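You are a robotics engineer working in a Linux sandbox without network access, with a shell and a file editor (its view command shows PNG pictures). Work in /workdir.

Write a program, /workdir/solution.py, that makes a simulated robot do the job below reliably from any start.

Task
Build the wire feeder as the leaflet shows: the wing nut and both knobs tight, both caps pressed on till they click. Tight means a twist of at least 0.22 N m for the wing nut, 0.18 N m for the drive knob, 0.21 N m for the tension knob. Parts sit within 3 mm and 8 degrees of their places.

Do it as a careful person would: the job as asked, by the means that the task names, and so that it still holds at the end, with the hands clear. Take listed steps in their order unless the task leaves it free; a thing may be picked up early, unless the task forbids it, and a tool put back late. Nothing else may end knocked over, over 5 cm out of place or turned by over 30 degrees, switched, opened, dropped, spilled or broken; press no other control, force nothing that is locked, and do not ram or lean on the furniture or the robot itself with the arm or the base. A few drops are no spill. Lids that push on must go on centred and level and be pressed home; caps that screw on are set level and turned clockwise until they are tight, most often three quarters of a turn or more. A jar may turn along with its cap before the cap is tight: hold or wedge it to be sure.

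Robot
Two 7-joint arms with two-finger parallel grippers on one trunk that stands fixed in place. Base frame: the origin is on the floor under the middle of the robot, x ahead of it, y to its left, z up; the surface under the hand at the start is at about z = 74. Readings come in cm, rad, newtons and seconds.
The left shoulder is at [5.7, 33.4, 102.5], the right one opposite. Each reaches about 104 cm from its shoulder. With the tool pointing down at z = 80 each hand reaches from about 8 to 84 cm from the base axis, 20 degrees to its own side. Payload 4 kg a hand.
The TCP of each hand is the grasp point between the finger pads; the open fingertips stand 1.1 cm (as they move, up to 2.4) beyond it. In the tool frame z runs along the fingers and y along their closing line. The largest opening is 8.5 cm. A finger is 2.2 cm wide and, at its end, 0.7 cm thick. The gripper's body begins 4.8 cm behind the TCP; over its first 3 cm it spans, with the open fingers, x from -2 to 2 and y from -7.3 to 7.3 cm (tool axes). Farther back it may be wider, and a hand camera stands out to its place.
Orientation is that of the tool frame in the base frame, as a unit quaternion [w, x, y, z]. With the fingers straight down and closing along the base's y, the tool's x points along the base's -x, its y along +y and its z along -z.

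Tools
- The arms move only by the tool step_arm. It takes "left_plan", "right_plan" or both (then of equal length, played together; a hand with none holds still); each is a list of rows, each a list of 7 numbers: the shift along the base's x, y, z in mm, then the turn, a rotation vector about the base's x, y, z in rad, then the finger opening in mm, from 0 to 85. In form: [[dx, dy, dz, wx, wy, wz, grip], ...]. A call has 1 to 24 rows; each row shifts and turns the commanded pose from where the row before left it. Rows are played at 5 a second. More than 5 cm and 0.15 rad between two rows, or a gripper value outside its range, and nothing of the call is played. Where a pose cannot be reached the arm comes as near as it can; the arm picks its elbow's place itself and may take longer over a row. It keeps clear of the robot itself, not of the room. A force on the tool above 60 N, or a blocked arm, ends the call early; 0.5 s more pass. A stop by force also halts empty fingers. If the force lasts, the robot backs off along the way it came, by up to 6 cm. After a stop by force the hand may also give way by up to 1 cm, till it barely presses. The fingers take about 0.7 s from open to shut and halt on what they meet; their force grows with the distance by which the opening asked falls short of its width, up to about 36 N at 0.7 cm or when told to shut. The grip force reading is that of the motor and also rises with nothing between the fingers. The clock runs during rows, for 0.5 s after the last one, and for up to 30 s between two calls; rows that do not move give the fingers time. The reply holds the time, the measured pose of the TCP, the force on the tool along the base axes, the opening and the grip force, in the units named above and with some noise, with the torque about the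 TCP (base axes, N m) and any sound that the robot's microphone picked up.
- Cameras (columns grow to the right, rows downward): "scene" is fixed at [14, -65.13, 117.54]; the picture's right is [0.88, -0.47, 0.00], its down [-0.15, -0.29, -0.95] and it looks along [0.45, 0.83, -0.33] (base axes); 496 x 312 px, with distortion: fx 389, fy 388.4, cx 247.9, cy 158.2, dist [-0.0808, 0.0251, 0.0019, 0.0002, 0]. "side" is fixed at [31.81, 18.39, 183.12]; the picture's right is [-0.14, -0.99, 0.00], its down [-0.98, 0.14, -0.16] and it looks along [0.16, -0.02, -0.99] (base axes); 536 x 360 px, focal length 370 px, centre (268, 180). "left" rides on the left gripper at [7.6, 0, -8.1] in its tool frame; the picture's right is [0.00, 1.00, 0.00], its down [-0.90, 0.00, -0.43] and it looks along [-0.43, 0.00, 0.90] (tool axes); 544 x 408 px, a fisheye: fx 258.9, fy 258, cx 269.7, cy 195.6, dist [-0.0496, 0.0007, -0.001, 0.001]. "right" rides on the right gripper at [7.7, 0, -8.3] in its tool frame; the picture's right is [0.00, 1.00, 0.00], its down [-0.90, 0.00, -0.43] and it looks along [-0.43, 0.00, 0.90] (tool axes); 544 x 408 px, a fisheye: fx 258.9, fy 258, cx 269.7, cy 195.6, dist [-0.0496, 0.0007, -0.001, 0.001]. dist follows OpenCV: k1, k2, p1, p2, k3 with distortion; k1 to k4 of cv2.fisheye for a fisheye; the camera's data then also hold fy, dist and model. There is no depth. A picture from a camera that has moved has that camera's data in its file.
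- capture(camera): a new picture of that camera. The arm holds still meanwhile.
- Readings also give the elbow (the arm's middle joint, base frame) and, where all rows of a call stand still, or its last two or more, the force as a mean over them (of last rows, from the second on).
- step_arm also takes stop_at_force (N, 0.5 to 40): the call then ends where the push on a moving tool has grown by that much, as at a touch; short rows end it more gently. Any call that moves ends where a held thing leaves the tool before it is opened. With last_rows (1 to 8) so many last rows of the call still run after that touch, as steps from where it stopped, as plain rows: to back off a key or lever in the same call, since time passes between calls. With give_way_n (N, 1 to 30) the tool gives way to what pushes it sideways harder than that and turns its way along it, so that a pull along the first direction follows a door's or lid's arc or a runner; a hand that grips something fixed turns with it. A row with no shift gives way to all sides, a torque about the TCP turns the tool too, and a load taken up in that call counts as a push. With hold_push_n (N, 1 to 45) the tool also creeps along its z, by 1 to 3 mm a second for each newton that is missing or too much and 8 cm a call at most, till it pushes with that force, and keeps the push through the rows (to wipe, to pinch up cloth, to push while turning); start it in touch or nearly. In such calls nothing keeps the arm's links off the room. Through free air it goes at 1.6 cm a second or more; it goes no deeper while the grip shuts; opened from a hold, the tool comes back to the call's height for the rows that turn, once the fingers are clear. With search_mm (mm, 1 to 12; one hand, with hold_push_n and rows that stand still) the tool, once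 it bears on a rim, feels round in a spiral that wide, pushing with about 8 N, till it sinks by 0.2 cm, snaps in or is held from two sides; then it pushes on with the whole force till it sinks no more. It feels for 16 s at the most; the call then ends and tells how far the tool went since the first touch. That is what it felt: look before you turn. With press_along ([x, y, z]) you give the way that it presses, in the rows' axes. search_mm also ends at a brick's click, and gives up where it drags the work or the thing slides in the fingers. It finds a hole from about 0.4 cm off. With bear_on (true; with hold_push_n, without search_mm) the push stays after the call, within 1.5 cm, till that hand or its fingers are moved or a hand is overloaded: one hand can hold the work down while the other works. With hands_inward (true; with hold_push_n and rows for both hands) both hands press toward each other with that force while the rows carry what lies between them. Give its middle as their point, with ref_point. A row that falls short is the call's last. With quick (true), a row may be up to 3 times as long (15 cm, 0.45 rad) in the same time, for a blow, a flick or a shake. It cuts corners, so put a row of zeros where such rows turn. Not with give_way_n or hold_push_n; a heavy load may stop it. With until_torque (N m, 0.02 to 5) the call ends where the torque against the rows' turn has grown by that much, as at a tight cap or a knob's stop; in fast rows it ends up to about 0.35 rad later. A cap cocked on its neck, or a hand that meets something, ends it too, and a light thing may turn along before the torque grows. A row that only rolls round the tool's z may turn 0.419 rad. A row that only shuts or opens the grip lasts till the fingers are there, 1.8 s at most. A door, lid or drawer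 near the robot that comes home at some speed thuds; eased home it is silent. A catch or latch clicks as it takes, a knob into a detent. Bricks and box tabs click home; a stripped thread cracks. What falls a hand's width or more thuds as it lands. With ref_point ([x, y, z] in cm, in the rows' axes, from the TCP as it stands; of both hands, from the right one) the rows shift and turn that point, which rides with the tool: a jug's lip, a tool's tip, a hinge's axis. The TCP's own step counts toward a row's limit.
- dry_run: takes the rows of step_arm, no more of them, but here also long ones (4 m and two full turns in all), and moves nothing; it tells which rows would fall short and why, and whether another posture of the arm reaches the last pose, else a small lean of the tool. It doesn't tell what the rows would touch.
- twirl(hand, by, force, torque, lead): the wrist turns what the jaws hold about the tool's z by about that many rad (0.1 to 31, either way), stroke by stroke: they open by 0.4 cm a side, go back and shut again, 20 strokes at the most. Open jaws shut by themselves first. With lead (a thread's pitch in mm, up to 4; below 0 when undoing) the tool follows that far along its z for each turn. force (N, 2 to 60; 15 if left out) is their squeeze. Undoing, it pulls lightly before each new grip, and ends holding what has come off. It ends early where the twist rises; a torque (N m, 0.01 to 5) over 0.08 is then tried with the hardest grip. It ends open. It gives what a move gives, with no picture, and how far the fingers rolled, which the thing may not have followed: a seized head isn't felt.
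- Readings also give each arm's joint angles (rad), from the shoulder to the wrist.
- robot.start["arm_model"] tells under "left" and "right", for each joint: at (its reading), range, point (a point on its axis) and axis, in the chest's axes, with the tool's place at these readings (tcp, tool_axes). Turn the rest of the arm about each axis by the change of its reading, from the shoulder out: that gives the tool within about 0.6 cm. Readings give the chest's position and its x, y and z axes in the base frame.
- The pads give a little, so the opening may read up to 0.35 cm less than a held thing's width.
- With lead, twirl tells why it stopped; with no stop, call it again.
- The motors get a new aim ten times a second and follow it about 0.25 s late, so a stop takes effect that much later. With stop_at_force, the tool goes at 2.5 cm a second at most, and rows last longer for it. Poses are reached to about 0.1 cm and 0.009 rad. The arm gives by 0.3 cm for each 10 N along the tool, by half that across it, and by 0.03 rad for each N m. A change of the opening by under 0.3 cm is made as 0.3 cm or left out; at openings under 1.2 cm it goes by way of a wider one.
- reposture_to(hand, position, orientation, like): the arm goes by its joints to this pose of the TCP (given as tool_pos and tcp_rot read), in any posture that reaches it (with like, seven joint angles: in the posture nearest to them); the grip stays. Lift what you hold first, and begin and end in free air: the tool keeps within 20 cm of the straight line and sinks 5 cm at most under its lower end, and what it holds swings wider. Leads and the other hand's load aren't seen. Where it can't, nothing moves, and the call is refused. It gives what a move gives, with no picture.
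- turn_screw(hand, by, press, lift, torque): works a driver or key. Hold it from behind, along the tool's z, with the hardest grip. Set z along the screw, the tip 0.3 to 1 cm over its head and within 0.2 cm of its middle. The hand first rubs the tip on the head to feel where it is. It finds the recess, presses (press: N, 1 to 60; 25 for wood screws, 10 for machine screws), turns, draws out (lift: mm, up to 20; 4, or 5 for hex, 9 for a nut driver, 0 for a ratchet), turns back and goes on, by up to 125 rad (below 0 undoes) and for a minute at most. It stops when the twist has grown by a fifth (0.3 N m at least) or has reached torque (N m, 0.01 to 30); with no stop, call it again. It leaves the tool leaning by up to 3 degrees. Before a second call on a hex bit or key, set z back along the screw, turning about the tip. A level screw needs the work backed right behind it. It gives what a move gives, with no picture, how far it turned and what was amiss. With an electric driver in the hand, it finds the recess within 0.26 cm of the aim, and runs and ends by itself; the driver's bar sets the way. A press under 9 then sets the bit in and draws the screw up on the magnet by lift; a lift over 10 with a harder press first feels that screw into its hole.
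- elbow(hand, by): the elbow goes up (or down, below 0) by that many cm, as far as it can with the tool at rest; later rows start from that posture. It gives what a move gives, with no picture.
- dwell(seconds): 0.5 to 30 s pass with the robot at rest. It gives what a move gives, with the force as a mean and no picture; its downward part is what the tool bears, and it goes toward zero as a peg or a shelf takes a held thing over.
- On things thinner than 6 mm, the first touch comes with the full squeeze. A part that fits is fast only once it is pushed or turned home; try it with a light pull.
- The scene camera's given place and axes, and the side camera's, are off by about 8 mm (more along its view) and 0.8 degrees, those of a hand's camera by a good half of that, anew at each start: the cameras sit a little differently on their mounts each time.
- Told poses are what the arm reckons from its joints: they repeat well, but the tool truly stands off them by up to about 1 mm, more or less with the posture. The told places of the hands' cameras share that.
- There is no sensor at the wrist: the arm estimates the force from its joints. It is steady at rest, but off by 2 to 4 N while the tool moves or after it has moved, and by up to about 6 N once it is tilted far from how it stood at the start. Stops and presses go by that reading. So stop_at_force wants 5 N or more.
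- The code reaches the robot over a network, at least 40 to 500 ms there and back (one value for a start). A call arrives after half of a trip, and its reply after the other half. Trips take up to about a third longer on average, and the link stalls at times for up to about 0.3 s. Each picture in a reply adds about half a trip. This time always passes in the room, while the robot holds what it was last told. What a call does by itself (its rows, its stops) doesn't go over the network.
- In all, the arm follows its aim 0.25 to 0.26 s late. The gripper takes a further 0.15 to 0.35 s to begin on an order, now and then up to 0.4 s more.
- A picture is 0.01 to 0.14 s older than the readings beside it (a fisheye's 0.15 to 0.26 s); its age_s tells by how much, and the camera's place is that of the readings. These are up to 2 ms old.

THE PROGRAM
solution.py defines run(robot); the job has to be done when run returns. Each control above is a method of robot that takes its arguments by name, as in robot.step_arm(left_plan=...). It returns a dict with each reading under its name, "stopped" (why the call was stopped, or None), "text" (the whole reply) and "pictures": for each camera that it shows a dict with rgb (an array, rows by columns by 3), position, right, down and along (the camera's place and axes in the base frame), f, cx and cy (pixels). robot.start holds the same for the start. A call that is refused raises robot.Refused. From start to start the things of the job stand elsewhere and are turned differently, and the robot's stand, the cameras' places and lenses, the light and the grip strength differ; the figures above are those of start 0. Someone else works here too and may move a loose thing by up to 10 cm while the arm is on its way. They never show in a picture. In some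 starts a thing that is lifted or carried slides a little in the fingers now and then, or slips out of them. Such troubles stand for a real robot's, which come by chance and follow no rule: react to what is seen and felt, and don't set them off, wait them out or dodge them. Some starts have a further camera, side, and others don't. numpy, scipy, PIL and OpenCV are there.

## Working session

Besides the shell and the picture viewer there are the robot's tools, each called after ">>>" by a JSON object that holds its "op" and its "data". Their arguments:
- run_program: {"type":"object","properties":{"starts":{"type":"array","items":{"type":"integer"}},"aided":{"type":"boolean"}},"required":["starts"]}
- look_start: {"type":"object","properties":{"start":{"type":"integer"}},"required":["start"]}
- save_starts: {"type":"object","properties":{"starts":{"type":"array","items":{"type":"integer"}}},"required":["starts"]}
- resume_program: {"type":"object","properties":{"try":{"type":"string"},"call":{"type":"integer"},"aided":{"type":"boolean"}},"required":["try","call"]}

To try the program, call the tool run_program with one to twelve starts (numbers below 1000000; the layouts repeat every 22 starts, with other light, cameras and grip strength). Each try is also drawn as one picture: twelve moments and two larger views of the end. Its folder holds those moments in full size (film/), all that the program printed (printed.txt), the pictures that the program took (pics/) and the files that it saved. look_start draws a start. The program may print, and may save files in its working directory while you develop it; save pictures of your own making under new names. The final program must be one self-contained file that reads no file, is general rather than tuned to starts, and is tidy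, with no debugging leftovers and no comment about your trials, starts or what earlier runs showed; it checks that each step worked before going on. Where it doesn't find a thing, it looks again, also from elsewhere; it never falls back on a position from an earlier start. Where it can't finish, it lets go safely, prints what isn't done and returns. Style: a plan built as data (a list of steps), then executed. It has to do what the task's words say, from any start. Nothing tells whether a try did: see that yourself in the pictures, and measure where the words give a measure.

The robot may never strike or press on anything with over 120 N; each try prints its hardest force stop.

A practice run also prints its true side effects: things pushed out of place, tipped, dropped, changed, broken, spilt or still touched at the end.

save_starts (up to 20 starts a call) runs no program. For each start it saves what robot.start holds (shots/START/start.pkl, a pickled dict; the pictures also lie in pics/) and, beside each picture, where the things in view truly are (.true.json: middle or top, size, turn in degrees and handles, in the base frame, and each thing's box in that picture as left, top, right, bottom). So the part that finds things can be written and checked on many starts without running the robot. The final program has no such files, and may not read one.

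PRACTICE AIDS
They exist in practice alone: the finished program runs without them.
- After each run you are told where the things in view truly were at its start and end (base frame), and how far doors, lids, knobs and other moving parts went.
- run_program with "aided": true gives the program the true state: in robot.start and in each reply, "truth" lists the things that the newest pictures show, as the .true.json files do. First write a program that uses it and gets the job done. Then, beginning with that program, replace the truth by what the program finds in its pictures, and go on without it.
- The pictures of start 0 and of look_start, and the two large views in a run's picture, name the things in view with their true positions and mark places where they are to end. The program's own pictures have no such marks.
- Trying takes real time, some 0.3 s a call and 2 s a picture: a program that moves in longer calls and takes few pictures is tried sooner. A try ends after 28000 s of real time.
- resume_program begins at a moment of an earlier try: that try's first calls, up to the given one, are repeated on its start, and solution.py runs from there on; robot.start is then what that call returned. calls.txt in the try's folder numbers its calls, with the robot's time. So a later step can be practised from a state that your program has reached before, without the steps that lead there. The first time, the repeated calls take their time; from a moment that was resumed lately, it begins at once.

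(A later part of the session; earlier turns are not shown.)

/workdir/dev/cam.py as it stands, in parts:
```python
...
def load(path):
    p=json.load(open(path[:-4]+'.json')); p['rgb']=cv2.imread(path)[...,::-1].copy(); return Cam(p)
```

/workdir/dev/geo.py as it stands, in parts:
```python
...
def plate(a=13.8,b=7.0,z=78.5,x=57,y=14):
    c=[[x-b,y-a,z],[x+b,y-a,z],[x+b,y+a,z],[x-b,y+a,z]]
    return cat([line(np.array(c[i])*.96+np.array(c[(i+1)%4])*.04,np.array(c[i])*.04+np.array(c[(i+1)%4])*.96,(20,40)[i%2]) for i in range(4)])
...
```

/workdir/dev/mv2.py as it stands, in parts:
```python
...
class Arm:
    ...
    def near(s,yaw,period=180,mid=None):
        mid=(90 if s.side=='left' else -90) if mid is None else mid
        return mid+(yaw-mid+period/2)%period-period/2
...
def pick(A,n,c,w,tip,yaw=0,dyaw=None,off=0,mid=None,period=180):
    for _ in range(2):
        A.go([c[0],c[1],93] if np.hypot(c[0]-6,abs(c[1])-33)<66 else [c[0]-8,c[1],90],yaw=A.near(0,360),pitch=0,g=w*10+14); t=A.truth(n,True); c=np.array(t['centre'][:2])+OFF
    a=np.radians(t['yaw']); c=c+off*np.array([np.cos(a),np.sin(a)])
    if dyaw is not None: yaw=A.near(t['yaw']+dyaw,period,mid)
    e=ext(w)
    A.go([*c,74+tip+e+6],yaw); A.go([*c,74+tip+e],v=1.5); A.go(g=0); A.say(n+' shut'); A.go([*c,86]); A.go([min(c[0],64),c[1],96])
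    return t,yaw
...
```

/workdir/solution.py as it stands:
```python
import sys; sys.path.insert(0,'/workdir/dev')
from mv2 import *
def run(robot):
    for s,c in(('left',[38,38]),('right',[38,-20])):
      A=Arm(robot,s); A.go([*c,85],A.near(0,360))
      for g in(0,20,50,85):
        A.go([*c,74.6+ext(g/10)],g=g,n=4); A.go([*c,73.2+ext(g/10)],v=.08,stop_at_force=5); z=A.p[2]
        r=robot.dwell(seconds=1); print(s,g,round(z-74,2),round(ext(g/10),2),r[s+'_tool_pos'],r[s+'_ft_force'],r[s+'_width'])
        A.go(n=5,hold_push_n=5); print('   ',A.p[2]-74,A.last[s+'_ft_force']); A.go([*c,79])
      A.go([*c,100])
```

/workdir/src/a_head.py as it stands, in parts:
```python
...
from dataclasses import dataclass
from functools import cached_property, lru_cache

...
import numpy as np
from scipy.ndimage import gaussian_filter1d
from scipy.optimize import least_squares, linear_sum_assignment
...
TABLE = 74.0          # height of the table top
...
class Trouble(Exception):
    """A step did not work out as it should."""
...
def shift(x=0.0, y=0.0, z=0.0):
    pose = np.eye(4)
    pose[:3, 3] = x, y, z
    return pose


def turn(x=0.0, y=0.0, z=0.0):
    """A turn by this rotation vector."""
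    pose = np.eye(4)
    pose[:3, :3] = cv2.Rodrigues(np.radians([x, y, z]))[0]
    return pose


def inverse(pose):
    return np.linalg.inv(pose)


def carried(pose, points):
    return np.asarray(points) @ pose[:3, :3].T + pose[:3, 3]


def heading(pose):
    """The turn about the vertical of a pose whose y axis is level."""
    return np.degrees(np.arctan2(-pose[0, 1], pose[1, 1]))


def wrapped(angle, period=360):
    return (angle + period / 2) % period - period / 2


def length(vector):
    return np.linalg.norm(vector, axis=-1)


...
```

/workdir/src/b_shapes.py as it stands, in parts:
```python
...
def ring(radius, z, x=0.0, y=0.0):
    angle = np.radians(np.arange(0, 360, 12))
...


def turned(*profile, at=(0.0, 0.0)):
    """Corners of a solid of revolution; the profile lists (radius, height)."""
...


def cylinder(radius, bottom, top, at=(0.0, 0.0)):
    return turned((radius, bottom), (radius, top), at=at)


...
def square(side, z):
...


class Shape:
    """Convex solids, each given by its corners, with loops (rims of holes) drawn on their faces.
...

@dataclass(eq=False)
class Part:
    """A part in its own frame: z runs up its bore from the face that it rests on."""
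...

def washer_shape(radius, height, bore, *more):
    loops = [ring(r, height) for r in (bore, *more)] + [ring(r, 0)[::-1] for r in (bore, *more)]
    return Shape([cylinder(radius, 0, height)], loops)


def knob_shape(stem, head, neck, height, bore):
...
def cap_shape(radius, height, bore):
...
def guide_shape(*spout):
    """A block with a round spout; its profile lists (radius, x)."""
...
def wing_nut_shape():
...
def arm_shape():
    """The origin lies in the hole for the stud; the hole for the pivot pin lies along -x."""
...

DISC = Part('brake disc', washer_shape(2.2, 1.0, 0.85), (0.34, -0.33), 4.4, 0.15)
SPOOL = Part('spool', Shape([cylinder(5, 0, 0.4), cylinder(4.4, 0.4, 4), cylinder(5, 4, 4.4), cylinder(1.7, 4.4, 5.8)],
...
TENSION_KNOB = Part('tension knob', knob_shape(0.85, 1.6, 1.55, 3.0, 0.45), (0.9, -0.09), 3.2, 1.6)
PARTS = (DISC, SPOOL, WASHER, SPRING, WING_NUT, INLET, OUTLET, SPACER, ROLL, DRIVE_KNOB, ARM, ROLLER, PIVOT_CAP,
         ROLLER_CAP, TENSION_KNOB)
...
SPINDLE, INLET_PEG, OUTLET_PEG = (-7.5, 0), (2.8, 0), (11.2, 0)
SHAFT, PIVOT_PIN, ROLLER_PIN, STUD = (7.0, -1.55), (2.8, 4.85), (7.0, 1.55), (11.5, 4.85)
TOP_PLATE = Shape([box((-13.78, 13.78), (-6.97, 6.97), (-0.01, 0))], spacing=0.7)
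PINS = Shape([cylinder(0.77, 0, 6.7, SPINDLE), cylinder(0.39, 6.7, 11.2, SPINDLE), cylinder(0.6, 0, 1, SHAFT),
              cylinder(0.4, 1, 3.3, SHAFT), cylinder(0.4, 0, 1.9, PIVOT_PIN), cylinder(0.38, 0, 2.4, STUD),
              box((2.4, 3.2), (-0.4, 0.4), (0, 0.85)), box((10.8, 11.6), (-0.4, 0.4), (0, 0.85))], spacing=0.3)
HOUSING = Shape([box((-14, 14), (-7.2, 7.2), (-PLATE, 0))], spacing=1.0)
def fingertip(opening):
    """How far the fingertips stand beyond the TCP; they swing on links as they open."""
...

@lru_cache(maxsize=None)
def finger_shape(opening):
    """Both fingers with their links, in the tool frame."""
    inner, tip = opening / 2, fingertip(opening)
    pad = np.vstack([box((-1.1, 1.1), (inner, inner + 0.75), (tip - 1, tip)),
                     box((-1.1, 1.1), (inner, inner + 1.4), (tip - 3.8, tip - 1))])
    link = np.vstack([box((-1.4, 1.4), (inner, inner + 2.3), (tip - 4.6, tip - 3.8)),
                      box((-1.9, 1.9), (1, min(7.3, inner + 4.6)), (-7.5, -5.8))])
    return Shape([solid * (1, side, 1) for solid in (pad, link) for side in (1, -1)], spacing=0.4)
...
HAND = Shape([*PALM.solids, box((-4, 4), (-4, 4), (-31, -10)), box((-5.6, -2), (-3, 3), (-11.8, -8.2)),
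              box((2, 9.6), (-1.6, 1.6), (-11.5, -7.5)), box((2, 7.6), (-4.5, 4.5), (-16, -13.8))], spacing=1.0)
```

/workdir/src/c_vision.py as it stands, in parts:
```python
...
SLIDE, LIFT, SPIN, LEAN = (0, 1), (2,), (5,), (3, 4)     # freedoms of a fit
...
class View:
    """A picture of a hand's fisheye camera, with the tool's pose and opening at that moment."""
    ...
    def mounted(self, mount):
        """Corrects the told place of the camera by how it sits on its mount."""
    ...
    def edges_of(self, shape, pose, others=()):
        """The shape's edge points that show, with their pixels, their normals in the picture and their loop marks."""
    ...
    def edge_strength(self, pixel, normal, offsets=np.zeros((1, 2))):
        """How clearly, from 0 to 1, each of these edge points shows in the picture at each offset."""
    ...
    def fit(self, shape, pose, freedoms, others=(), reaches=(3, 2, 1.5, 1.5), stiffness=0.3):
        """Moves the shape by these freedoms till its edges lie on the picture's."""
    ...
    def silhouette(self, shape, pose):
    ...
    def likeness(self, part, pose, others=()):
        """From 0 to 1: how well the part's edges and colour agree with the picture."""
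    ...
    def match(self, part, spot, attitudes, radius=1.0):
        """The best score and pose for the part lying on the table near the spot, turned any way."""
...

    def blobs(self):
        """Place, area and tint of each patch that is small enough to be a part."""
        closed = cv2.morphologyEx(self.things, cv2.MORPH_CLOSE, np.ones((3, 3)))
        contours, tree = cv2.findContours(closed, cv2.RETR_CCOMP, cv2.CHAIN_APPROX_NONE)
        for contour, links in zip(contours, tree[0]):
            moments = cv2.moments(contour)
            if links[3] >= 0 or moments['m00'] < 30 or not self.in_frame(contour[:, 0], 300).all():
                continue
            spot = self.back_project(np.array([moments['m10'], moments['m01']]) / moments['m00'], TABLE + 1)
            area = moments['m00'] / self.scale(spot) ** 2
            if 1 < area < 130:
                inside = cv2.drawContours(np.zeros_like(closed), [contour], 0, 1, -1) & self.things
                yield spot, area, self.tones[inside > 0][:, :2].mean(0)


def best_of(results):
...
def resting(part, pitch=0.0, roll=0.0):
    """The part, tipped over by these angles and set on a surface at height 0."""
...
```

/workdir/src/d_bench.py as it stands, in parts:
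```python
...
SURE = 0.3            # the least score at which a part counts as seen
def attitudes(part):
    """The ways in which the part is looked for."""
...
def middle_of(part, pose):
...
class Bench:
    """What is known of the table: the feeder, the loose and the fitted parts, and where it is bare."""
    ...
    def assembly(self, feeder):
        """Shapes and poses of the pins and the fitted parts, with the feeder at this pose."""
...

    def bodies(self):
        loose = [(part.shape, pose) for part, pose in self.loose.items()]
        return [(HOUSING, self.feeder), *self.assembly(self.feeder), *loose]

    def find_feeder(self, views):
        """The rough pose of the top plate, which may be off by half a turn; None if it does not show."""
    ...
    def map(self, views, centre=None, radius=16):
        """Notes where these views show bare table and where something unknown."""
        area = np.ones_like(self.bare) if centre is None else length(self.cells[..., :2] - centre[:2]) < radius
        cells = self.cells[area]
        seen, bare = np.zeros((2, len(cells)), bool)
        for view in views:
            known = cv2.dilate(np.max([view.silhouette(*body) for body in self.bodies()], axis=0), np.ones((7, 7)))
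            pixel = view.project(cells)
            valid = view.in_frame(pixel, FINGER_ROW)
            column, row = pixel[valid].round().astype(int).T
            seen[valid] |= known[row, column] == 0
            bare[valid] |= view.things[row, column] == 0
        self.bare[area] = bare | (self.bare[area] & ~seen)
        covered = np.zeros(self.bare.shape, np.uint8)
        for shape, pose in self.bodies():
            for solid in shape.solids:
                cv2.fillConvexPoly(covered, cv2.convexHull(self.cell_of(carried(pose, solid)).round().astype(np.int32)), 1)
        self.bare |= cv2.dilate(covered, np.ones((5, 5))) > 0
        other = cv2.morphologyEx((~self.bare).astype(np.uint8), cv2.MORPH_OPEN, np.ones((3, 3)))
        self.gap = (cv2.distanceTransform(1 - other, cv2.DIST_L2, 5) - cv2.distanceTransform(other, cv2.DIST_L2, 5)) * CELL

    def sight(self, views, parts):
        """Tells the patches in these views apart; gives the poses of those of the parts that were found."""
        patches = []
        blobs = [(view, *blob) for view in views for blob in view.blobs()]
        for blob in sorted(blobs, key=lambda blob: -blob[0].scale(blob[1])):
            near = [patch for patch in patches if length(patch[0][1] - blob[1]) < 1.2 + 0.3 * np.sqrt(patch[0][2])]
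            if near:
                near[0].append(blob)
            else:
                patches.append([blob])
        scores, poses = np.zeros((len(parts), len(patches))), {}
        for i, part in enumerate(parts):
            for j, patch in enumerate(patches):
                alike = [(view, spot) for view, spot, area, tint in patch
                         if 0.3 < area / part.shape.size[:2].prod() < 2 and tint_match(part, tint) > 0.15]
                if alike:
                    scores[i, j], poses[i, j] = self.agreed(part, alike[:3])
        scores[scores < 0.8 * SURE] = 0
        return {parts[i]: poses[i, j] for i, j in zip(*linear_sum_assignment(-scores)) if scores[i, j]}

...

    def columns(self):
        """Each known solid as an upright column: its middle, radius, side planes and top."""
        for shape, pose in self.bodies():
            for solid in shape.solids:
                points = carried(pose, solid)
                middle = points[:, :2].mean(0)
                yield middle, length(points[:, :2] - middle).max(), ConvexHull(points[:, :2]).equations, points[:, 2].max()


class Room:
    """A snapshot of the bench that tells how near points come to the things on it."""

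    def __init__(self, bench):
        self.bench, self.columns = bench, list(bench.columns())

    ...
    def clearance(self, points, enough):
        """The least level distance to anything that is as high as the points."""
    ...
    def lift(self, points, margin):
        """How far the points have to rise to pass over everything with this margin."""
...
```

View /workdir/pics/sheet.png

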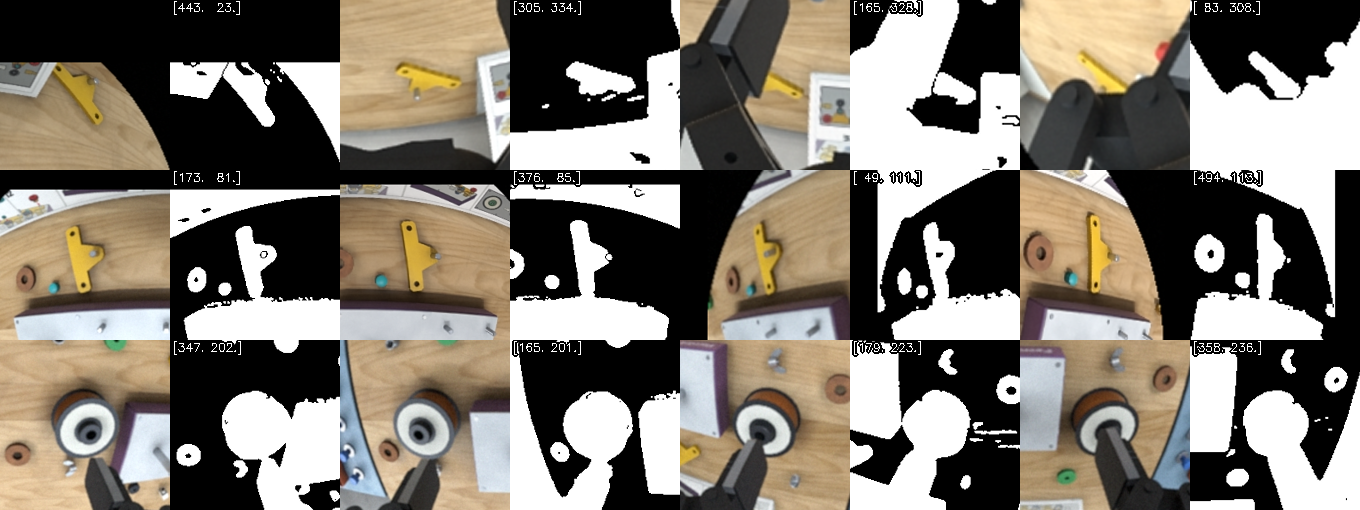

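```bash
cd /workdir; python3 - <<'E'
import re
p='src/b_shapes.py'; s=open(p).read()
a=s.index('@dataclass(eq=False)\nclass Part:'); b=s.index('def washer_shape')
s=s[:a]+'''ANY_WAY, ALONG_Y, ALONG_X = tuple(range(0, 360, 15)), (0, 180), (90, 270)     # yaws of the tool over a hold


@dataclass(frozen=True)
class Hold:
    """A place where the fingers may take a part."""
    width: float          # between the fingers
    tip: float            # height of the fingertips over what the part rests on
    yaws: tuple = ANY_WAY
    at: tuple = (0, 0)


@dataclass(eq=False)
class Part:
    """A part in its own frame: z runs up its bore from the face that it rests on."""
    name: str
    shape: Shape
    tint: tuple           # its colour: logarithms of red over green and of blue over green
    holds: list           # it is fitted by the first; the others serve to move it on the table
    period: float = 0     # it looks the same after this turn about z; 0 if it is round


'''+s[b:]
a=s.index("DISC = Part("); b=s.index('PARTS = (')
s=s[:a]+'''def spool_shape():
    solids = [cylinder(5, 0, 0.4), cylinder(4.4, 0.4, 4), cylinder(5, 4, 4.4), cylinder(1.7, 4.4, 5.8)]
    return Shape(solids, [ring(4.2, 4.4), ring(2.2, 4.4), ring(0.85, 5.8)], 0.4)


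def roll_shape():
    return Shape([turned((1.48, 0), (1.48, 1.1), (1.42, 1.2))], [square(0.85, 1.2), square(0.85, 0)[::-1]], 0.1)


DISC = Part('brake disc', washer_shape(2.2, 1.0, 0.85), (0.34, -0.33), [Hold(4.4, 0.15)])
SPOOL = Part('spool', spool_shape(), (0.04, -0.04), [Hold(3.4, 4.65)])
WASHER = Part('spool washer', washer_shape(1.8, 1.0, 0.48), (-0.57, -0.43), [Hold(3.6, 0.15)])
SPRING = Part('brake spring', washer_shape(0.86, 2.0, 0.67), (0.05, -0.08), [Hold(1.75, 0.5)])
WING_NUT = Part('wing nut', wing_nut_shape(), (0.03, -0.06), [Hold(3.6, 0.8, ALONG_Y)], 180)
INLET = Part('inlet guide', guide_shape((0.3, -1.1), (0.75, -2.5)), (0.02, -0.07),
             [Hold(1.6, 1.3, ALONG_Y), Hold(3.6, 0.6, ALONG_X, (-0.7, 0))], 360)
OUTLET = Part('outlet guide', guide_shape((0.5, 1.1), (0.5, 2.1), (0.25, 2.9)), (0.2, -0.7),
              [Hold(1.6, 1.3, ALONG_Y), Hold(4.0, 0.6, ALONG_X, (0.9, 0))], 360)
SPACER = Part('shaft spacer', washer_shape(1.1, 1.0, 0.66), (-0.19, 0.34), [Hold(2.2, 0.15)])
ROLL = Part('drive roll', roll_shape(), (0.0, 0.0), [Hold(3.0, 0.15)], 90)
DRIVE_KNOB = Part('drive knob', knob_shape(0.72, 1.3, 1.4, 2.8, 0.37), (0.0, 0.0), [Hold(2.6, 1.5)])
ARM = Part('pressure arm', arm_shape(), (0.21, -1.0),
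           [Hold(2.2, 0.15, ALONG_Y, (-0.5, 0)), Hold(2.2, 0.15, ALONG_Y, (-8.3, 0)), Hold(1.0, 1.3, at=(-4.5, -3.3))], 360)
ROLLER = Part('pressure roller', washer_shape(1.45, 1.2, 0.57, 1.19), (0.3, -0.08), [Hold(2.9, 0.2)])
PIVOT_CAP = Part('pivot cap', cap_shape(1.0, 1.55, 0.4), (-0.05, 0.05), [Hold(2.0, 0.2)])
ROLLER_CAP = Part('roller cap', cap_shape(0.85, 1.4, 0.5), (-0.74, 0.0), [Hold(1.7, 0.2)])
TENSION_KNOB = Part('tension knob', knob_shape(0.85, 1.6, 1.55, 3.0, 0.45), (0.9, -0.09), [Hold(3.2, 1.6)])
'''+s[b:]
s+='''

@lru_cache(maxsize=None)
def hand_points(opening):
    """Points all over the hand, in the tool frame."""
    palm = [(x, y, -4.8) for x in np.linspace(-2, 2, 9) for y in np.linspace(-4, 4, 17)]
    return np.vstack([*finger_shape(opening).skins, *HAND.skins, palm])
'''
open(p,'w').write(s)

p='src/c_vision.py'; s=open(p).read()
s=s.replace('''    def blobs(self):
        """Place, area and tint of each patch that is small enough to be a part."""
        closed = cv2.morphologyEx(self.things, cv2.MORPH_CLOSE, np.ones((3, 3)))
''','''    def covered_by(self, bodies):
        """1 where these bodies or the fingers are, or nearly."""
        masks = [self.silhouette(*body) for body in [(finger_shape(round(self.opening, 1)), self.tool), *bodies]]
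        return cv2.dilate(np.max(masks, axis=0), np.ones((7, 7)))

    def blobs(self, known):
        """Place, area and tint of each patch outside the known bodies that is small enough to be a part."""
        closed = cv2.morphologyEx(self.things, cv2.MORPH_CLOSE, np.ones((3, 3))) & (1 - self.covered_by(known))
''')
s=s.replace("        for contour, links in zip(contours, tree[0]):","        for contour, links in zip(contours, tree[0] if contours else ()):")
open(p,'w').write(s)

p='src/d_bench.py'; s=open(p).read()
s=s.replace('''    def bodies(self):
        loose = [(part.shape, pose) for part, pose in self.loose.items()]
        return [(HOUSING, self.feeder), *self.assembly(self.feeder), *loose]
''','''    def bodies(self, without=PARTS):
        """Shapes and poses of the feeder and of the loose parts but those named."""
        loose = [(part.shape, pose) for part, pose in self.loose.items() if part not in without]
        return [] if self.feeder is None else [(HOUSING, self.feeder), *self.assembly(self.feeder), *loose]
''')
s=s.replace("known = cv2.dilate(np.max([view.silhouette(*body) for body in self.bodies()], axis=0), np.ones((7, 7)))","known = view.covered_by(self.bodies(without=()))")
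s=s.replace("        for shape, pose in self.bodies():\n            for solid in shape.solids:\n                cv2.fill","        for shape, pose in self.bodies(without=()):\n            for solid in shape.solids:\n                cv2.fill")
s=s.replace("view.blobs()]","view.blobs(self.bodies())]")
s=s.replace('''    def columns(self):
        """Each known solid as an upright column: its middle, radius, side planes and top."""
        for shape, pose in self.bodies():''','''    def columns(self, without):
        """Each known solid as an upright column: its middle, radius, side planes and top."""
        for shape, pose in self.bodies(without):''')
s=s.replace('''    def __init__(self, bench):
        self.bench, self.columns = bench, list(bench.columns())''','''    def __init__(self, bench, without=()):
        self.bench, self.columns = bench, list(bench.columns(without))''')
open(p,'w').write(s)
E
cat > src/e_hand.py <<'E'


# ---------------------------------------------------------------- the hands
#
# A stance is the TCP's x, y and z, the tool's yaw, and its pitch: the lean of the fingers toward that yaw.

WRIST, REACH = 31.0, 73.0     # from the TCP back to the wrist, and from the shoulder out to the wrist
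TURNING_RANGE = 60.0          # the hand changes its yaw no farther than this from the shoulder
CRUISE = 7.5                  # the least height over the table at which anything travels
MARGIN = 2.5                  # kept from all things on the way


def tool_pose(stance):
    return shift(*stance[:3]) @ turn(z=stance[3]) @ turn(y=180 - stance[4])


def stance_of(pose, near):
    """The stance for this pose of the tool, with the yaw that is nearest to the given one."""
    yaw = near + wrapped(heading(pose) - near)
    forward = pose[0, 2] * np.cos(np.radians(yaw)) + pose[1, 2] * np.sin(np.radians(yaw))
    return np.array([*pose[:3, 3], yaw, np.degrees(np.arctan2(forward, -pose[2, 2]))])


def raised(stance, height):
    return stance + (0, 0, height, 0, 0)


def between(stances, step, angle):
    """The way through these stances in steps no longer than this, without the first stance."""
    way = []
    for start, end in zip(stances, stances[1:]):
        count = int(max(length((end - start)[:3]) / step, length((end - start)[3:]) / angle)) + 1
        way += list(np.linspace(start, end, count + 1)[1:])
    return way


class Hand:
    """One arm with its gripper and camera."""

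    def __init__(self, robot, side):
        self.robot, self.side, self.sign = robot, side, 1 if side == 'left' else -1
        self.shoulder = np.array([6, 33.4 * self.sign, 102.5])
        self.mount = np.zeros(6)
        self.load = None            # the part in the fingers, and its pose in the tool frame
        self.clicked = False
        self.note(robot.start)
        self.opening = min(self.width, 8.5)

    def note(self, reply):
        """Takes in the readings of a reply; gives the reason why the call was stopped, if it was."""
        w, x, y, z = reply[f'{self.side}_tcp_rot']
        self.pose = shift(*reply[f'{self.side}_tool_pos'])
        self.pose[:3, :3] = Rotation.from_quat([x, y, z, w]).as_matrix()
        self.stance = stance_of(self.pose, self.sign * 62 * (2.6 - reply[f'{self.side}_joint angles'][6]))
        self.width = reply[f'{self.side}_width']
        self.clicked |= 'heard: ' in reply['text'] and any(word in reply['text'] for word in ('snap', 'click'))
        return reply['stopped']

    def look(self):
        picture = self.robot.capture(camera=self.side)['pictures'][self.side]
        return View(picture, self.pose, self.width, self.mount)

    def stance_for(self, pose):
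        return stance_of(pose, 140 * self.sign)

    def effort(self, stance, reserve=0.0):
        """How awkward the stance is; infinite if it is out of reach."""
        yaw, pitch = np.radians(stance[3:])
        wrist = stance[:3] - WRIST * np.array([np.sin(pitch) * np.cos(yaw), np.sin(pitch) * np.sin(yaw), -np.cos(pitch)])
        stretch = length(wrist - self.shoulder) / (REACH - reserve)
        wound = abs(stance[3] * self.sign - 140) / (145 - 5 * reserve)
        if max(stretch, wound) > 1 or not -60 < stance[4] < 40.1:
            return np.inf
        return stretch ** 6 + wound ** 4 + abs(stance[4]) / 20

    def rows(self, way):
        poses = [self.pose, *map(tool_pose, way)]
        return [[*map(float, 10 * (end - start)[:3, 3]),
                 *map(float, Rotation.from_matrix(end[:3, :3] @ start[:3, :3].T).as_rotvec()), 10.0 * self.opening]
                for start, end in zip(poses, poses[1:])]

    def play(self, rows, **options):
        for first in range(0, len(rows), 24):
            stopped = self.note(self.robot.step_arm(**{f'{self.side}_plan': rows[first:first + 24]}, **options))
            if self.load and (self.width < 0.5 or 'left the tool' in (stopped or '')):
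                raise Trouble(f'the {self.load[0].name} slipped out of the fingers')
            if stopped:
                return stopped

    def move(self, *stances, step=3.5):
        """Goes through these stances in free air."""
        stopped = self.play(self.rows(between([self.stance, *stances], step, 7.5)))
        miss = self.stance - stances[-1]
        if stopped or length(miss[:3]) > 0.7 or length(miss[3:]) > 3:
            raise Trouble(f'the {self.side} hand did not get to its place')

    def settle(self, stance):
        """Goes to the stance as closely as the arm can."""
        for _ in range(3):
            self.move(stance, step=1.5)
            if length((self.stance - stance)[:3]) < 0.05 and abs(self.stance[3] - stance[3]) < 0.2:
                break

    def lower(self, stance, force, step=0.4):
        """Goes to the stance, but no farther than to a touch; gives the height that is left."""
        self.play(self.rows(between([self.stance, stance], step, 3)), stop_at_force=force)
        return self.stance[2] - stance[2]

    def push(self, force, rows=4, **options):
        down = {'press_along': [0, 0, -1]} if abs(self.stance[4]) > 3 else {}
        self.play([[0.0] * 6 + [10.0 * self.opening]] * rows, hold_push_n=force, **down, **options)

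    def grip(self, opening):
        self.opening = float(np.clip(opening, 0, 8.5))
        self.play([[0.0] * 6 + [10.0 * self.opening]])

    def twirl(self, angle, torque, lead):
        """Turns the part clockwise and ends with the fingers open; tells whether the twist rose to the torque."""
        stopped = self.note(self.robot.twirl(hand=self.side, by=np.radians(angle), force=30, torque=torque, lead=10 * lead))
        self.opening = min(self.width, 8.5)
        return 'rose to the torque' in (stopped or '')

    def pulled_in(self, stance):
        out = stance[:2] - self.shoulder[:2]
        return np.array([*self.shoulder[:2] + out * min(1, TURNING_RANGE / length(out)), stance[2], stance[3], 0])

    def route(self, start, goal):
        """The stances to pass, but for their heights."""
        if length((goal - start)[:2]) < 6 and length((goal - start)[3:]) < 25:
            return [start, goal]
        return [start, self.pulled_in(start), self.pulled_in(goal), goal]

    def can_visit(self, *stances):
        """Whether the arm can go to these stances, one after the other."""
        way = [self.stance]
        for goal in stances:
            start = way[-1]
            way += [np.array([*s[:2], max(s[2], TABLE + 16), *s[3:]]) for s in self.route(start, goal)[1:-1]] + [goal]
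        text = self.robot.dry_run(**{f'{self.side}_plan': self.rows(between(way, 100, 100))[:24]})['text']
        return 'fall short' not in text

    def travel(self, goal, room):
        """Goes to the goal over all that is in the way."""
        way = np.array([self.stance, *between(self.route(self.stance, goal), 2, 7)])
        points = hand_points(round(max(self.opening, self.width), 1))
        if self.load:
            points = np.vstack([points, carried(self.load[1], self.load[0].shape.corners)])
        safe = []
        for stance in way:
            placed = carried(tool_pose(stance), points)
            safe.append(stance[2] + max(room.lift(placed, MARGIN), TABLE + CRUISE - placed[:, 2].min()))
        safe = maximum_filter1d(safe, 5)
        arch = np.minimum(np.maximum.accumulate(safe), np.maximum.accumulate(safe[::-1])[::-1])
        way[:, 2] = np.maximum(arch, np.linspace(way[0, 2], goal[2], len(way)))
        if way[0, 2] > self.stance[2] + 0.5:
            self.move(way[0], step=2)
        self.move(*way[1:], step=4)
        if way[-1, 2] > goal[2] + 0.1:
            self.move(goal, step=2)
E
sed -i 's/from scipy.ndimage import gaussian_filter1d/from scipy.ndimage import gaussian_filter1d, maximum_filter1d/' src/a_head.py
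cat > src/f_plan.py <<'E'


# ---------------------------------------------------------------- the plan

@dataclass(frozen=True)
class Step:
    """One part to be fitted. Heights are those of its underside over the top plate."""
    part: Part
    at: tuple             # its place on the top plate
    seat: float           # where it ends
    rim: float            # where it meets the top of its pin
    loose: float = 0.0    # how far over its seat it comes to rest before it is tightened or pressed
    lead: float = 0.0     # of its thread, if it has one
    torque: float = 0.0
    clicks: bool = False
    twists: tuple = ()    # turns to try if it will not go on

    @property
    def pose(self):
        return shift(*self.at, self.seat)


SQUARE_HOLE = (5, -5, 10, -10, 15, -15, 20, -20, 26, -26, 32, -32, 38, -38, 44)
PLAN = [
    Step(DISC, SPINDLE, seat=0.0, rim=11.2),
    Step(SPOOL, SPINDLE, seat=1.0, rim=11.2),
    Step(WASHER, SPINDLE, seat=6.8, rim=11.2),
    Step(SPRING, SPINDLE, seat=7.8, rim=11.2),
    Step(WING_NUT, SPINDLE, seat=9.77, rim=11.2, loose=0.78, lead=0.125, torque=0.32),
    Step(INLET, INLET_PEG, seat=0.0, rim=0.85, twists=(3, -3)),
    Step(OUTLET, OUTLET_PEG, seat=0.0, rim=0.85, twists=(3, -3)),
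    Step(SPACER, SHAFT, seat=0.0, rim=3.3),
    Step(ROLL, SHAFT, seat=1.0, rim=3.3, twists=SQUARE_HOLE),
    Step(DRIVE_KNOB, SHAFT, seat=2.2, rim=3.3, loose=0.65, lead=0.1, torque=0.28),
    Step(ARM, STUD, seat=0.0, rim=2.4, twists=(0.7, -0.7, 1.4, -1.4)),
    Step(ROLLER, ROLLER_PIN, seat=1.0, rim=3.0),
    Step(PIVOT_CAP, PIVOT_PIN, seat=1.0, rim=1.9, loose=0.1, clicks=True),
    Step(ROLLER_CAP, ROLLER_PIN, seat=2.2, rim=3.0, loose=0.1, clicks=True),
    Step(TENSION_KNOB, STUD, seat=1.0, rim=2.4, loose=0.75, lead=0.125, torque=0.31),
]

# Stances from which the left hand looks over the table; the right one's are mirrored. A round is
# taken only if the ones before it have not shown all the parts.
SURVEYS = [
    [(47, 36, 98, 10, 0), (47, 12, 98, 0, 0), (63, 12, 98, 10, 0), (63, 36, 98, 10, 0),
     (69, 36, 97, 180, -12), (69, 12, 97, 180, -12)],
    [(66, 44, 96, 90, 0), (66, 20, 96, 90, 0), (44, 44, 96, 90, 0), (44, 20, 96, 90, 0), (50, 0, 96, 90, 0),
     (50, 8, 96, 270, 0), (62, 32, 96, 270, 0), (42, 32, 96, 270, 0)],
]
PARK = (36, 42, 102, 40, 0)


# ---------------------------------------------------------------- choosing grips

OPEN, RELEASE = 1.4, 0.7      # how much wider than a part the fingers open, to take it and to let it go
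HOVER = 7.0                   # height over a grip from which the part is looked at
TIGHT, ROOMY = 0.3, 1.0       # the least clearance of the hand, and one that is ample
LYING_NUT = [Hold(3.6, 0.15, ALONG_Y, (-1.4, 0)), Hold(1.8, 0.15, ALONG_X, (-0.9, 0))]


@dataclass(eq=False)
class Grip:
    pose: np.ndarray      # of the tool, in the part's frame
    width: float


@dataclass(eq=False)
class Move:
    """A hand takes a part by a grip and sets it at a target: its seat or a place on the table."""
    hand: Hand
    grip: Grip
    target: np.ndarray
    cost: float


def upright(pose):
    return pose[2, 2] > 0.9


def grips_on(holds, pitches, attitude=np.eye(4)):
    """The pads' lower corners are at the hold's height, with as much of the pads over the hold as may be."""
    grips = []
    for pitch in pitches:
        corner = np.copysign(1.1, pitch)
        lean = shift(x=-corner * (1 - abs(pitch) / 45)) @ turn(y=180 - pitch) @ shift(x=-corner)
        grips += [Grip(inverse(attitude) @ shift(*hold.at, hold.tip) @ turn(z=yaw) @ lean @ shift(z=-fingertip(hold.width)),
                       hold.width) for hold in holds for yaw in hold.yaws]
    return grips


def righting_grip(part):
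    """A leaning grip on the lying part that lets the hand stand it up."""
    width = part.holds[0].width
    lean = shift(-1.43, 0, 0.85) @ turn(y=150) @ shift(-0.2, 0, 0.35 - fingertip(width))
    return Grip(inverse(resting(part, -90)) @ lean, width)


class Planner:
    """Finds the next move that brings a step's part toward its seat."""

    def __init__(self, hands, bench, step, rng, whim):
        self.hands, self.bench, self.step, self.part = hands, bench, step, step.part
        self.room = Room(bench, without=[step.part])
        self.rng, self.whim = rng, whim      # after a failure, chance has a say in the choice
        self.clearances = {}

    def cost(self, hand, pose, width, extra, reserve=0.0):
        """Of going down to this pose of the tool, with the fingers that much wider than the part."""
        stance = hand.stance_for(pose)
        effort = max(hand.effort(stance, reserve), hand.effort(raised(stance, HOVER + 2), reserve))
        if effort == np.inf:
            return effort
        key = (*pose[:3].round(2).ravel() + 0.0, width, extra)
        if key not in self.clearances:
            points = np.vstack([hand_points(width), hand_points(round(width + extra, 1))])
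            self.clearances[key] = self.room.clearance(carried(pose, points), ROOMY)
        return effort + 8 * (ROOMY - self.clearances[key]) if self.clearances[key] >= TIGHT else np.inf

    def picks(self, pose, grips, reserve=0.0):
        """The hands and grips that can take the part at this pose, with their costs."""
        picks = [(self.cost(hand, pose @ grip.pose, grip.width, OPEN + reserve / 2, reserve), hand, grip)
                 for grip in grips for hand in self.hands]
        return [pick for pick in picks if pick[0] < np.inf]

    def moves(self, picks, targets):
        moves = [Move(hand, grip, target, cost + self.cost(hand, target @ grip.pose, grip.width, RELEASE))
                 for cost, hand, grip in picks for target in targets]
        return sorted((move for move in moves if move.cost < np.inf), key=lambda move: move.cost + self.whim * self.rng.random())

    def fittings(self, pose, reserve=0.0):
        """The moves from this pose straight to the seat."""
        seat = self.bench.feeder @ self.step.pose @ shift(z=self.step.loose)
        targets = [seat @ turn(z=yaw) for yaw in range(0, 360, self.part.period or 15)]
        grips = grips_on(self.part.holds[:1], (28, -28) if self.part is DISC else (0,))
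        moves = self.moves(self.picks(pose, grips, reserve), targets)
        high = self.step.rim - self.step.seat + MARGIN + 1
        return [m for m in moves if m.hand.effort(raised(m.hand.stance_for(m.target @ m.grip.pose), high)) < np.inf]

    def leads_on(self, pose):
        """Whether the part could be taken from this pose for its next move, with some reserve."""
        if upright(pose):
            return bool(self.fittings(pose, reserve=2))
        return bool(self.picks(pose, [righting_grip(self.part)], reserve=6))

    def free_places(self, attitude, near):
        """Poses for the part on bare table, for each spot a list of them; the nearest spots come first."""
        spots = np.mgrid[32:74:2.5, -42:45:2.5].reshape(2, -1).T
        spots = spots[np.argsort(length(spots - near[:2]) + 10 * self.whim * self.rng.random(len(spots)))]
        centred = shift(*-middle_of(self.part, attitude)[:2], TABLE + 0.01) @ attitude
        points = np.vstack(self.part.shape.skins)[::3]
        for spot in spots:
            if self.room.clearance(np.array([[*spot, TABLE]]), 4) > 3:
                poses = [shift(*spot) @ turn(z=yaw) @ centred for yaw in range(0, 360, 15)]
                yield [pose for pose in poses if self.room.clearance(carried(pose, points), 3) > 2.5]

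    def stagings(self, pose, grips, attitude):
        """Moves to a place on the table from which the part can go on."""
        picks = sorted(self.picks(pose, grips), key=lambda pick: pick[0])[:24]
        for places in self.free_places(attitude, pose[:3, 3]) if picks else ():
            verdicts = {}
            for move in self.moves(picks, places):
                key = id(move.target) if self.part.period in (180, 360) else 0
                if key not in verdicts:
                    verdicts[key] = self.leads_on(move.target)
                if verdicts[key]:
                    yield move
                    break

    def next_move(self):
        """The best move that the arm can make, and whether it ends at the seat."""
        pose, part = self.bench.loose[self.part], self.part
        pitches = (0, 10, -10, 20, -20, 30, -30, 40, -40)
        if upright(pose):
            ways = [(self.fittings(pose), True), (self.stagings(pose, grips_on(part.holds, pitches), np.eye(4)), False)]
        else:
            lying = resting(part, -90)
            ways = [(self.stagings(pose, [righting_grip(part)], resting(part, -5)), False),
                    (self.stagings(pose, grips_on(LYING_NUT, pitches, lying), lying), False)]
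        for moves, final in ways:
            for move in islice(moves, 12):
                if move.hand.can_visit(*(move.hand.stance_for(at @ move.grip.pose) for at in (pose, move.target))):
                    return move, final
        raise Trouble(f'no way to take the {part.name} was found')
E
sed -i 's/^from functools import cached_property, lru_cache/from functools import cached_property, lru_cache\nfrom itertools import islice/' src/a_head.py
cat > src/g_build.py <<'E'


# ---------------------------------------------------------------- building

ATTEMPTS = 6


class Builder:
    def __init__(self, robot):
        self.robot, self.bench = robot, Bench()
        self.hands = [Hand(robot, side) for side in ('left', 'right')]
        self.rng, self.whim = np.random.default_rng(0), 0.0

    def planner(self, step):
        return Planner(self.hands, self.bench, step, self.rng, self.whim)

    def travel(self, hand, goal):
        """Takes the hand to the goal, with the other one out of its way."""
        for other in self.hands:
            if other is not hand:
                self.park(other)
        hand.travel(goal, Room(self.bench))

    def park(self, hand):
        goal = np.multiply(PARK, (1, hand.sign, 1, hand.sign, 1))
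        if length((hand.stance - goal)[:3]) > 2:
            hand.travel(goal, Room(self.bench))

    # ---- finding things

    def tour(self, hand, stances):
        views = []
        hand.grip(8.5)
        for stance in stances:
            self.travel(hand, np.multiply(stance, (1, hand.sign, 1, hand.sign, 1), dtype=float))
            views.append(hand.look())
        return views

    def calibrate(self, rounds):
        """Finds the feeder, and with its help how each camera sits."""
        rough = self.bench.find_feeder([view for views in rounds.values() for view in views])
        if rough is None:
            return
        feeders = []
        for hand in reversed(self.hands):
            x, y = hand.pulled_in(np.array([*rough[:3, 3], 0, 0]))[:2]
            views = rounds[hand] + self.tour(hand, [(x, y * hand.sign, 96, yaw, 0) for yaw in (270, 180, 90, 0)])
            hand.mount, feeder, misfit = calibrate(views, rough)
            if misfit > 1:
                return
            for view in views:
                view.mounted(hand.mount)
            feeders += [(sum(view.edge_strength(*view.edges_of(PINS, pose)[1:3]).sum() for view in views[-4:]), pose)
                        for pose in (feeder, feeder @ turn(z=180))]
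        self.bench.feeder = best_of(feeders)[1]

    def survey(self, wanted):
        """Looks over the table, from further places as long as one of the wanted parts has not shown."""
        bench, rounds = self.bench, {hand: [] for hand in self.hands}
        for stances in SURVEYS:
            for hand in self.hands:
                rounds[hand] += self.tour(hand, stances)
            if bench.feeder is None:
                self.calibrate(rounds)
            if bench.feeder is not None:
                views = [view for views in rounds.values() for view in views]
                bench.loose = bench.sight(views, [part for part in PARTS if part not in bench.fitted])
                bench.map(views)
                if all(part in bench.loose for part in wanted):
                    return
        if bench.feeder is None:
            raise Trouble('the feeder was not found')

    def locate(self, hand, part):
        """Looks at the loose part from close by; tells whether it lies about as it was thought to."""
        view, known = hand.look(), self.bench.loose[part]
        score, pose = view.match(part, middle_of(part, known), attitudes(part), radius=1.5)
        if score < SURE:
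            del self.bench.loose[part]
            raise Trouble(f'the {part.name} is not where it was')
        twist = heading(pose) - heading(known)
        if upright(pose):
            pose = pose @ turn(z=-twist + (wrapped(twist, part.period) if part.period else 0))
        self.bench.loose[part] = pose
        self.bench.map([view], pose[:3, 3], radius=10)
        return length(carried(pose, part.shape.corners) - carried(known, part.shape.corners)).max() < 0.7

    # ---- moving parts

    def fetch(self, step):
        """Takes up the part so that it can be fitted; if need be, it is first set down at a better place."""
        part = step.part
        for _ in range(10):
            move, final = self.planner(step).next_move()
            hand, grip = move.hand, move.grip
            hand.opening = grip.width + OPEN
            self.travel(hand, raised(hand.stance_for(self.bench.loose[part] @ grip.pose), HOVER))
            if self.locate(hand, part) and self.take(step, hand, grip, final):
                if final:
                    return move
                self.put_down(hand, move.target)
        raise Trouble(f'the {part.name} could not be taken up')

    def take(self, step, hand, grip, exactly):
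        """Shuts the fingers on the part under the hand; tells whether they hold it well."""
        part, pose = step.part, self.bench.loose[step.part]
        if self.planner(step).cost(hand, pose @ grip.pose, grip.width, OPEN) == np.inf:
            return False
        stance = stance_of(pose @ grip.pose, hand.stance[3])
        hand.move(raised(stance, HOVER - 1))
        if hand.lower(stance, force=9, step=0.5) > 0.25:
            hand.move(raised(hand.stance, 3))
            return False
        hand.settle(stance)
        hand.grip(0)
        held = inverse(hand.pose) @ pose
        good = abs(hand.width - grip.width + 0.05) < 0.4
        if good and exactly:
            held = self.held_pose(hand, hand.look(), part, held)
            good = held is not None and abs((held @ grip.pose)[0, 3]) < (0.12 if step.lead else 0.3)
        if not good:
            hand.grip(grip.width + OPEN)
            hand.move(raised(hand.stance, 3))
            return False
        hand.load = part, held
        del self.bench.loose[part]
        return True

    def held_pose(self, hand, view, part, expected):
        """The pose in the tool frame at which the view shows the held part; None if it does not."""
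        others = self.bench.assembly(self.bench.feeder)
        pose = view.fit(part.shape, hand.pose @ expected, SLIDE + SPIN if part is ROLL else SLIDE)
        if view.likeness(part, pose) < 0.7 * SURE:
            return None
        if part.holds[0].yaws is not ANY_WAY:
            pose = pose @ turn(z=wrapped(heading(hand.pose) - heading(pose), 180))
        held = inverse(hand.pose) @ pose
        return shift(y=-held[1, 3]) @ held          # the fingers centre it

    def put_down(self, hand, target):
        part, held = hand.load
        stance = hand.stance_for(target @ inverse(held))
        self.travel(hand, raised(stance, 4))
        left = hand.lower(raised(stance, -0.3), force=6)
        if left > 1.2:
            raise Trouble(f'the {part.name} met something as it was set down')
        self.let_go(hand, OPEN)
        self.bench.loose[part] = shift(z=TABLE) @ min(attitudes(part), key=lambda a: abs(a[2, 2] - target[2, 2]))
        self.bench.loose[part] = shift(*target[:2, 3]) @ turn(z=heading(target)) @ self.bench.loose[part]
        hand.move(raised(hand.stance, 3), step=1)

    @staticmethod
    def let_go(hand, extra):
        hand.load = None
        hand.grip(hand.width + extra)

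    # ---- fitting parts

    def aim(self, step, move):
        """Brings the held part over its pin; gives the stance at which it will rest."""
        hand, bench = move.hand, self.bench
        part, held = hand.load
        target = inverse(bench.feeder) @ move.target
        above = step.rim + 0.7 - target[2, 3]
        self.travel(hand, raised(hand.stance_for(move.target @ inverse(held)), above))
        view = hand.look()
        again = self.held_pose(hand, view, part, held)
        if again is None or length((again - held)[:3, 3]) > 0.2:
            raise Trouble(f'the {part.name} has shifted in the fingers')
        others = [*bench.assembly(bench.feeder), (part.shape, hand.pose @ held)]
        feeder = view.fit(TOP_PLATE, bench.feeder, SLIDE + SPIN, others, reaches=(6, 3, 2, 1.5), stiffness=100)
        stance = stance_of(feeder @ target @ inverse(held), hand.stance[3])
        hand.settle(raised(stance, above - 0.3))
        return stance

    def insert(self, step, hand, stance):
        """Lowers the part over its pin; where it catches, the hand feels for the hole."""
        part, held = hand.load
        for twist in (0, 0, 0, *step.twists):
            turned_to = stance_of(tool_pose(stance) @ held @ turn(z=twist) @ inverse(held), stance[3])
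            if twist:
                hand.move(np.array([*turned_to[:2], hand.stance[2] + 0.15, *turned_to[3:]]))
            for felt in (False, True):
                if felt:
                    hand.push(8, rows=2, search_mm=4)
                here = hand.stance if felt or hand.stance[2] < stance[2] + step.rim - step.seat - step.loose else turned_to
                if hand.lower(np.array([*here[:2], stance[2] - 0.25, *turned_to[3:]]), force=6, step=0.3) < 0.47:
                    return
        raise Trouble(f'the {part.name} would not go on')

    def tighten(self, step, hand):
        hand.load = None
        turns = step.loose / step.lead + 3
        for _ in range(3):
            if hand.twirl(120 * turns, step.torque, step.lead):
                return
        raise Trouble(f'the {step.part.name} did not come tight')

    def press(self, step, hand, stance):
        """Presses the cap home with the shut fingertips."""
        top = stance[2] - fingertip(step.part.holds[0].width) - step.part.holds[0].tip + step.part.shape.corners[:, 2].max()
        on_top = np.array([*hand.stance[:2], top + fingertip(0), *hand.stance[3:]])
        hand.move(raised(on_top, 1), step=1)
        hand.grip(0)
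        hand.lower(raised(on_top, -0.4), force=6, step=0.3)
        for force in (15, 22, 30, 38):
            if not hand.clicked:
                hand.push(force)
        hand.move(raised(on_top, 1), step=1)
        if not hand.clicked:
            raise Trouble(f'the {step.part.name} did not click')

    def seated(self, hand, step, pose):
        """Whether the picture from over the seat shows the part there."""
        bench, view = self.bench, hand.look()
        others = bench.assembly(bench.feeder)
        feeder = view.fit(TOP_PLATE, bench.feeder, SLIDE + SPIN, [*others, (step.part.shape, bench.feeder @ pose)], stiffness=100)
        seen = view.fit(step.part.shape, feeder @ pose, LIFT, reaches=(5, 3, 2, 1.5))
        return abs((seen - feeder @ pose)[2, 3]) < 0.3 and view.likeness(step.part, seen) > 0.7 * SURE

    def install(self, step):
        move = self.fetch(step)
        hand = move.hand
        stance = self.aim(step, move)
        hand.clicked = False
        self.insert(step, hand, stance)
        if step.lead:
            self.tighten(step, hand)
        else:
            self.let_go(hand, RELEASE)
        if step.clicks:
            self.press(step, hand, stance)
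        pose = inverse(self.bench.feeder) @ move.target @ shift(z=-step.loose)
        if step.lead and step.part.period:
            pose = pose @ turn(z=hand.stance[3] - stance[3])
        hand.move(raised(np.array([*hand.stance[:2], stance[2], *hand.stance[3:]]), 5), step=1)
        if not self.seated(hand, step, pose):
            print(f'the {step.part.name} does not show in its seat')
        self.bench.fitted[step.part] = pose

    def recover(self, step):
        """Empties the hands."""
        for hand in self.hands:
            if hand.load and hand.width > 0.5:
                part, held = hand.load
                hand.move(raised(hand.stance, 0.5))
                planner, grip = self.planner(step), Grip(inverse(held), round(hand.width, 1))
                attitude = min(attitudes(part), key=lambda a: abs(a[2, 2] - (hand.pose @ held)[2, 2]))
                moves = (planner.moves([(0, hand, grip)], places) for places in planner.free_places(attitude, hand.stance))
                self.put_down(hand, next(found[0] for found in moves if found).target)
            hand.load = None

    def carry_out(self, step):
        for attempt in range(ATTEMPTS):
            self.whim = 0.7 * attempt
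            try:
                if attempt:
                    self.recover(step)
                if step.part not in self.bench.loose:
                    self.survey([step.part])
                if step.part not in self.bench.loose:
                    raise Trouble(f'the {step.part.name} was not found')
                self.install(step)
                return True
            except (Trouble, self.robot.Refused) as trouble:
                print(trouble)
        return False


def run(robot):
    builder = Builder(robot)
    for number, step in enumerate(PLAN):
        if not builder.carry_out(step):
            print('Not done:', ', '.join(step.part.name for step in PLAN[number:]))
            break
    for hand in builder.hands:
        builder.park(hand)
E
cat > src/z_debug.py <<'E'


# ---------------------------------------------------------------- development log
import time as _time, traceback as _tb
np.set_printoptions(precision=2, suppress=True, linewidth=200)
_log = open('log.txt', 'w', buffering=1)
_truth, _state = {}, {'clock': 0, 'n': 0}
def L(*a): print('%6.1f #%d' % (_state['clock'], _state['n']), *a, file=_log)
def _tn(p): return 'small wire spool' if p.name == 'spool' else p.name
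def _tr(p):
    t = _truth.get(_tn(p)); return '' if t is None else 'TRUE %s yaw %s tilt %s' % (t['centre'], t['yaw'], t['tilt'])
class _Robot:
    def __init__(s, r): s.r = r; s.start = r.start; s.Refused = r.Refused
    def __getattr__(s, name):
        def call(**kw):
            _state['n'] += 1
            r = getattr(s.r, name)(**kw)
            _state['clock'] = r.get('clock', _state['clock'])
            for t in r.get('truth') or (): _truth[t['name']] = t
            if name == 'dry_run':
                if 'fall short' in r['text']: L('    dry:', r['text'][:200].replace('\n', ' | '))
            elif name != 'capture':
                extra = [l[:150] for l in r['text'].split('\n') if not l.startswith(('clock', 'left_', 'right_', 'chest', 'stops so far')) and 'changed by as much' not in l]
                side = kw.get('hand') or ('left' if 'left_plan' in kw else 'right')
                opts = {k: v for k, v in kw.items() if 'plan' not in k}
                if extra or opts: L('    ', name, opts, r[side + '_tool_pos'], 'F', r[side + '_ft_force'], 'w', r[side + '_width'], 'STOP' if r['stopped'] else '', *extra)
            return r
        return call
def _wrap(cls, name, after):
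    f = getattr(cls, name)
    def g(*a, **k):
        t = _time.process_time()
        try: r = f(*a, **k)
        except Exception as e: L(name, 'RAISED', repr(e)); raise
        after(r, _time.process_time() - t, *a, **k); return r
    setattr(cls, name, g)
_sc = {}
_wrap(View, 'match', lambda r, t, *a, **k: _sc.update(match=round(r[0], 2)))
_wrap(View, 'likeness', lambda r, t, *a, **k: _sc.update(like=round(r, 2)))
_wrap(View, 'fit', lambda r, t, v, shape, pose, *a, **k: _sc.update({'plate' if shape is TOP_PLATE else 'fit': np.r_[(r - pose)[:3, 3], wrapped(heading(r) - heading(pose))]}))
_wrap(Builder, 'survey', lambda r, t, b, w: L('survey %.1fs' % t, b.bench.feeder[:3, 3], heading(b.bench.feeder), 'missing', [p.name for p in PARTS if p not in b.bench.loose and p not in b.bench.fitted]))
_wrap(Planner, 'next_move', lambda r, t, p: L(p.part.name.upper(), 'plan %.1fs' % t, r[0].hand.side, 'final' if r[1] else 'stage', 'cost %.1f' % r[0].cost, r[0].hand.stance_for(p.bench.loose[p.part] @ r[0].grip.pose), r[0].hand.stance_for(r[0].target @ r[0].grip.pose)))
_wrap(Builder, 'locate', lambda r, t, b, h, p: L('  locate', r, _sc['match'], middle_of(p, b.bench.loose[p]), '%.0f' % heading(b.bench.loose[p]), _tr(p)))
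_wrap(Builder, 'take', lambda r, t, b, s, h, g, e: L('  take', r, 'w', h.width))
_wrap(Builder, 'held_pose', lambda r, t, b, h, v, p, e: L('  held', _sc['like'], _sc['fit'], None if r is None else (r[:3, 3], middle_of(p, h.pose @ r), round(heading(h.pose @ r), 1)), _tr(p)))
_wrap(Builder, 'aim', lambda r, t, b, s, m: L('  aim plate', _sc['plate'], r, 'at', m.hand.stance))
_wrap(Builder, 'insert', lambda r, t, b, s, h, st: L('  inserted', h.stance - st))
_wrap(Builder, 'seated', lambda r, t, b, h, s, p: L('  seated', r, _sc['like'], _sc['fit'], _tr(s.part)))
_move = Hand.move
def _m(h, *s, **k):
    try: _move(h, *s, **k)
    except Trouble: L('  MOVE FAILED', s[-1], 'at', h.stance); raise
Hand.move = _m
_run = run
def run(robot):
    try: _run(_Robot(robot))
    except Exception: L(_tb.format_exc()); raise
    L('END cpu %.0f' % _time.process_time())
E
cat > dev/mk.sh <<'E'
#!/bin/bash
cd /workdir; if [ "$1" = final ]; then cat src/[a-y]_*.py > solution.py; else cat src/*.py > solution.py; fi; python3 -m py_compile solution.py && wc -l solution.py
E
chmod +x dev/mk.sh; dev/mk.sh
```

```text
1406 solution.py
```

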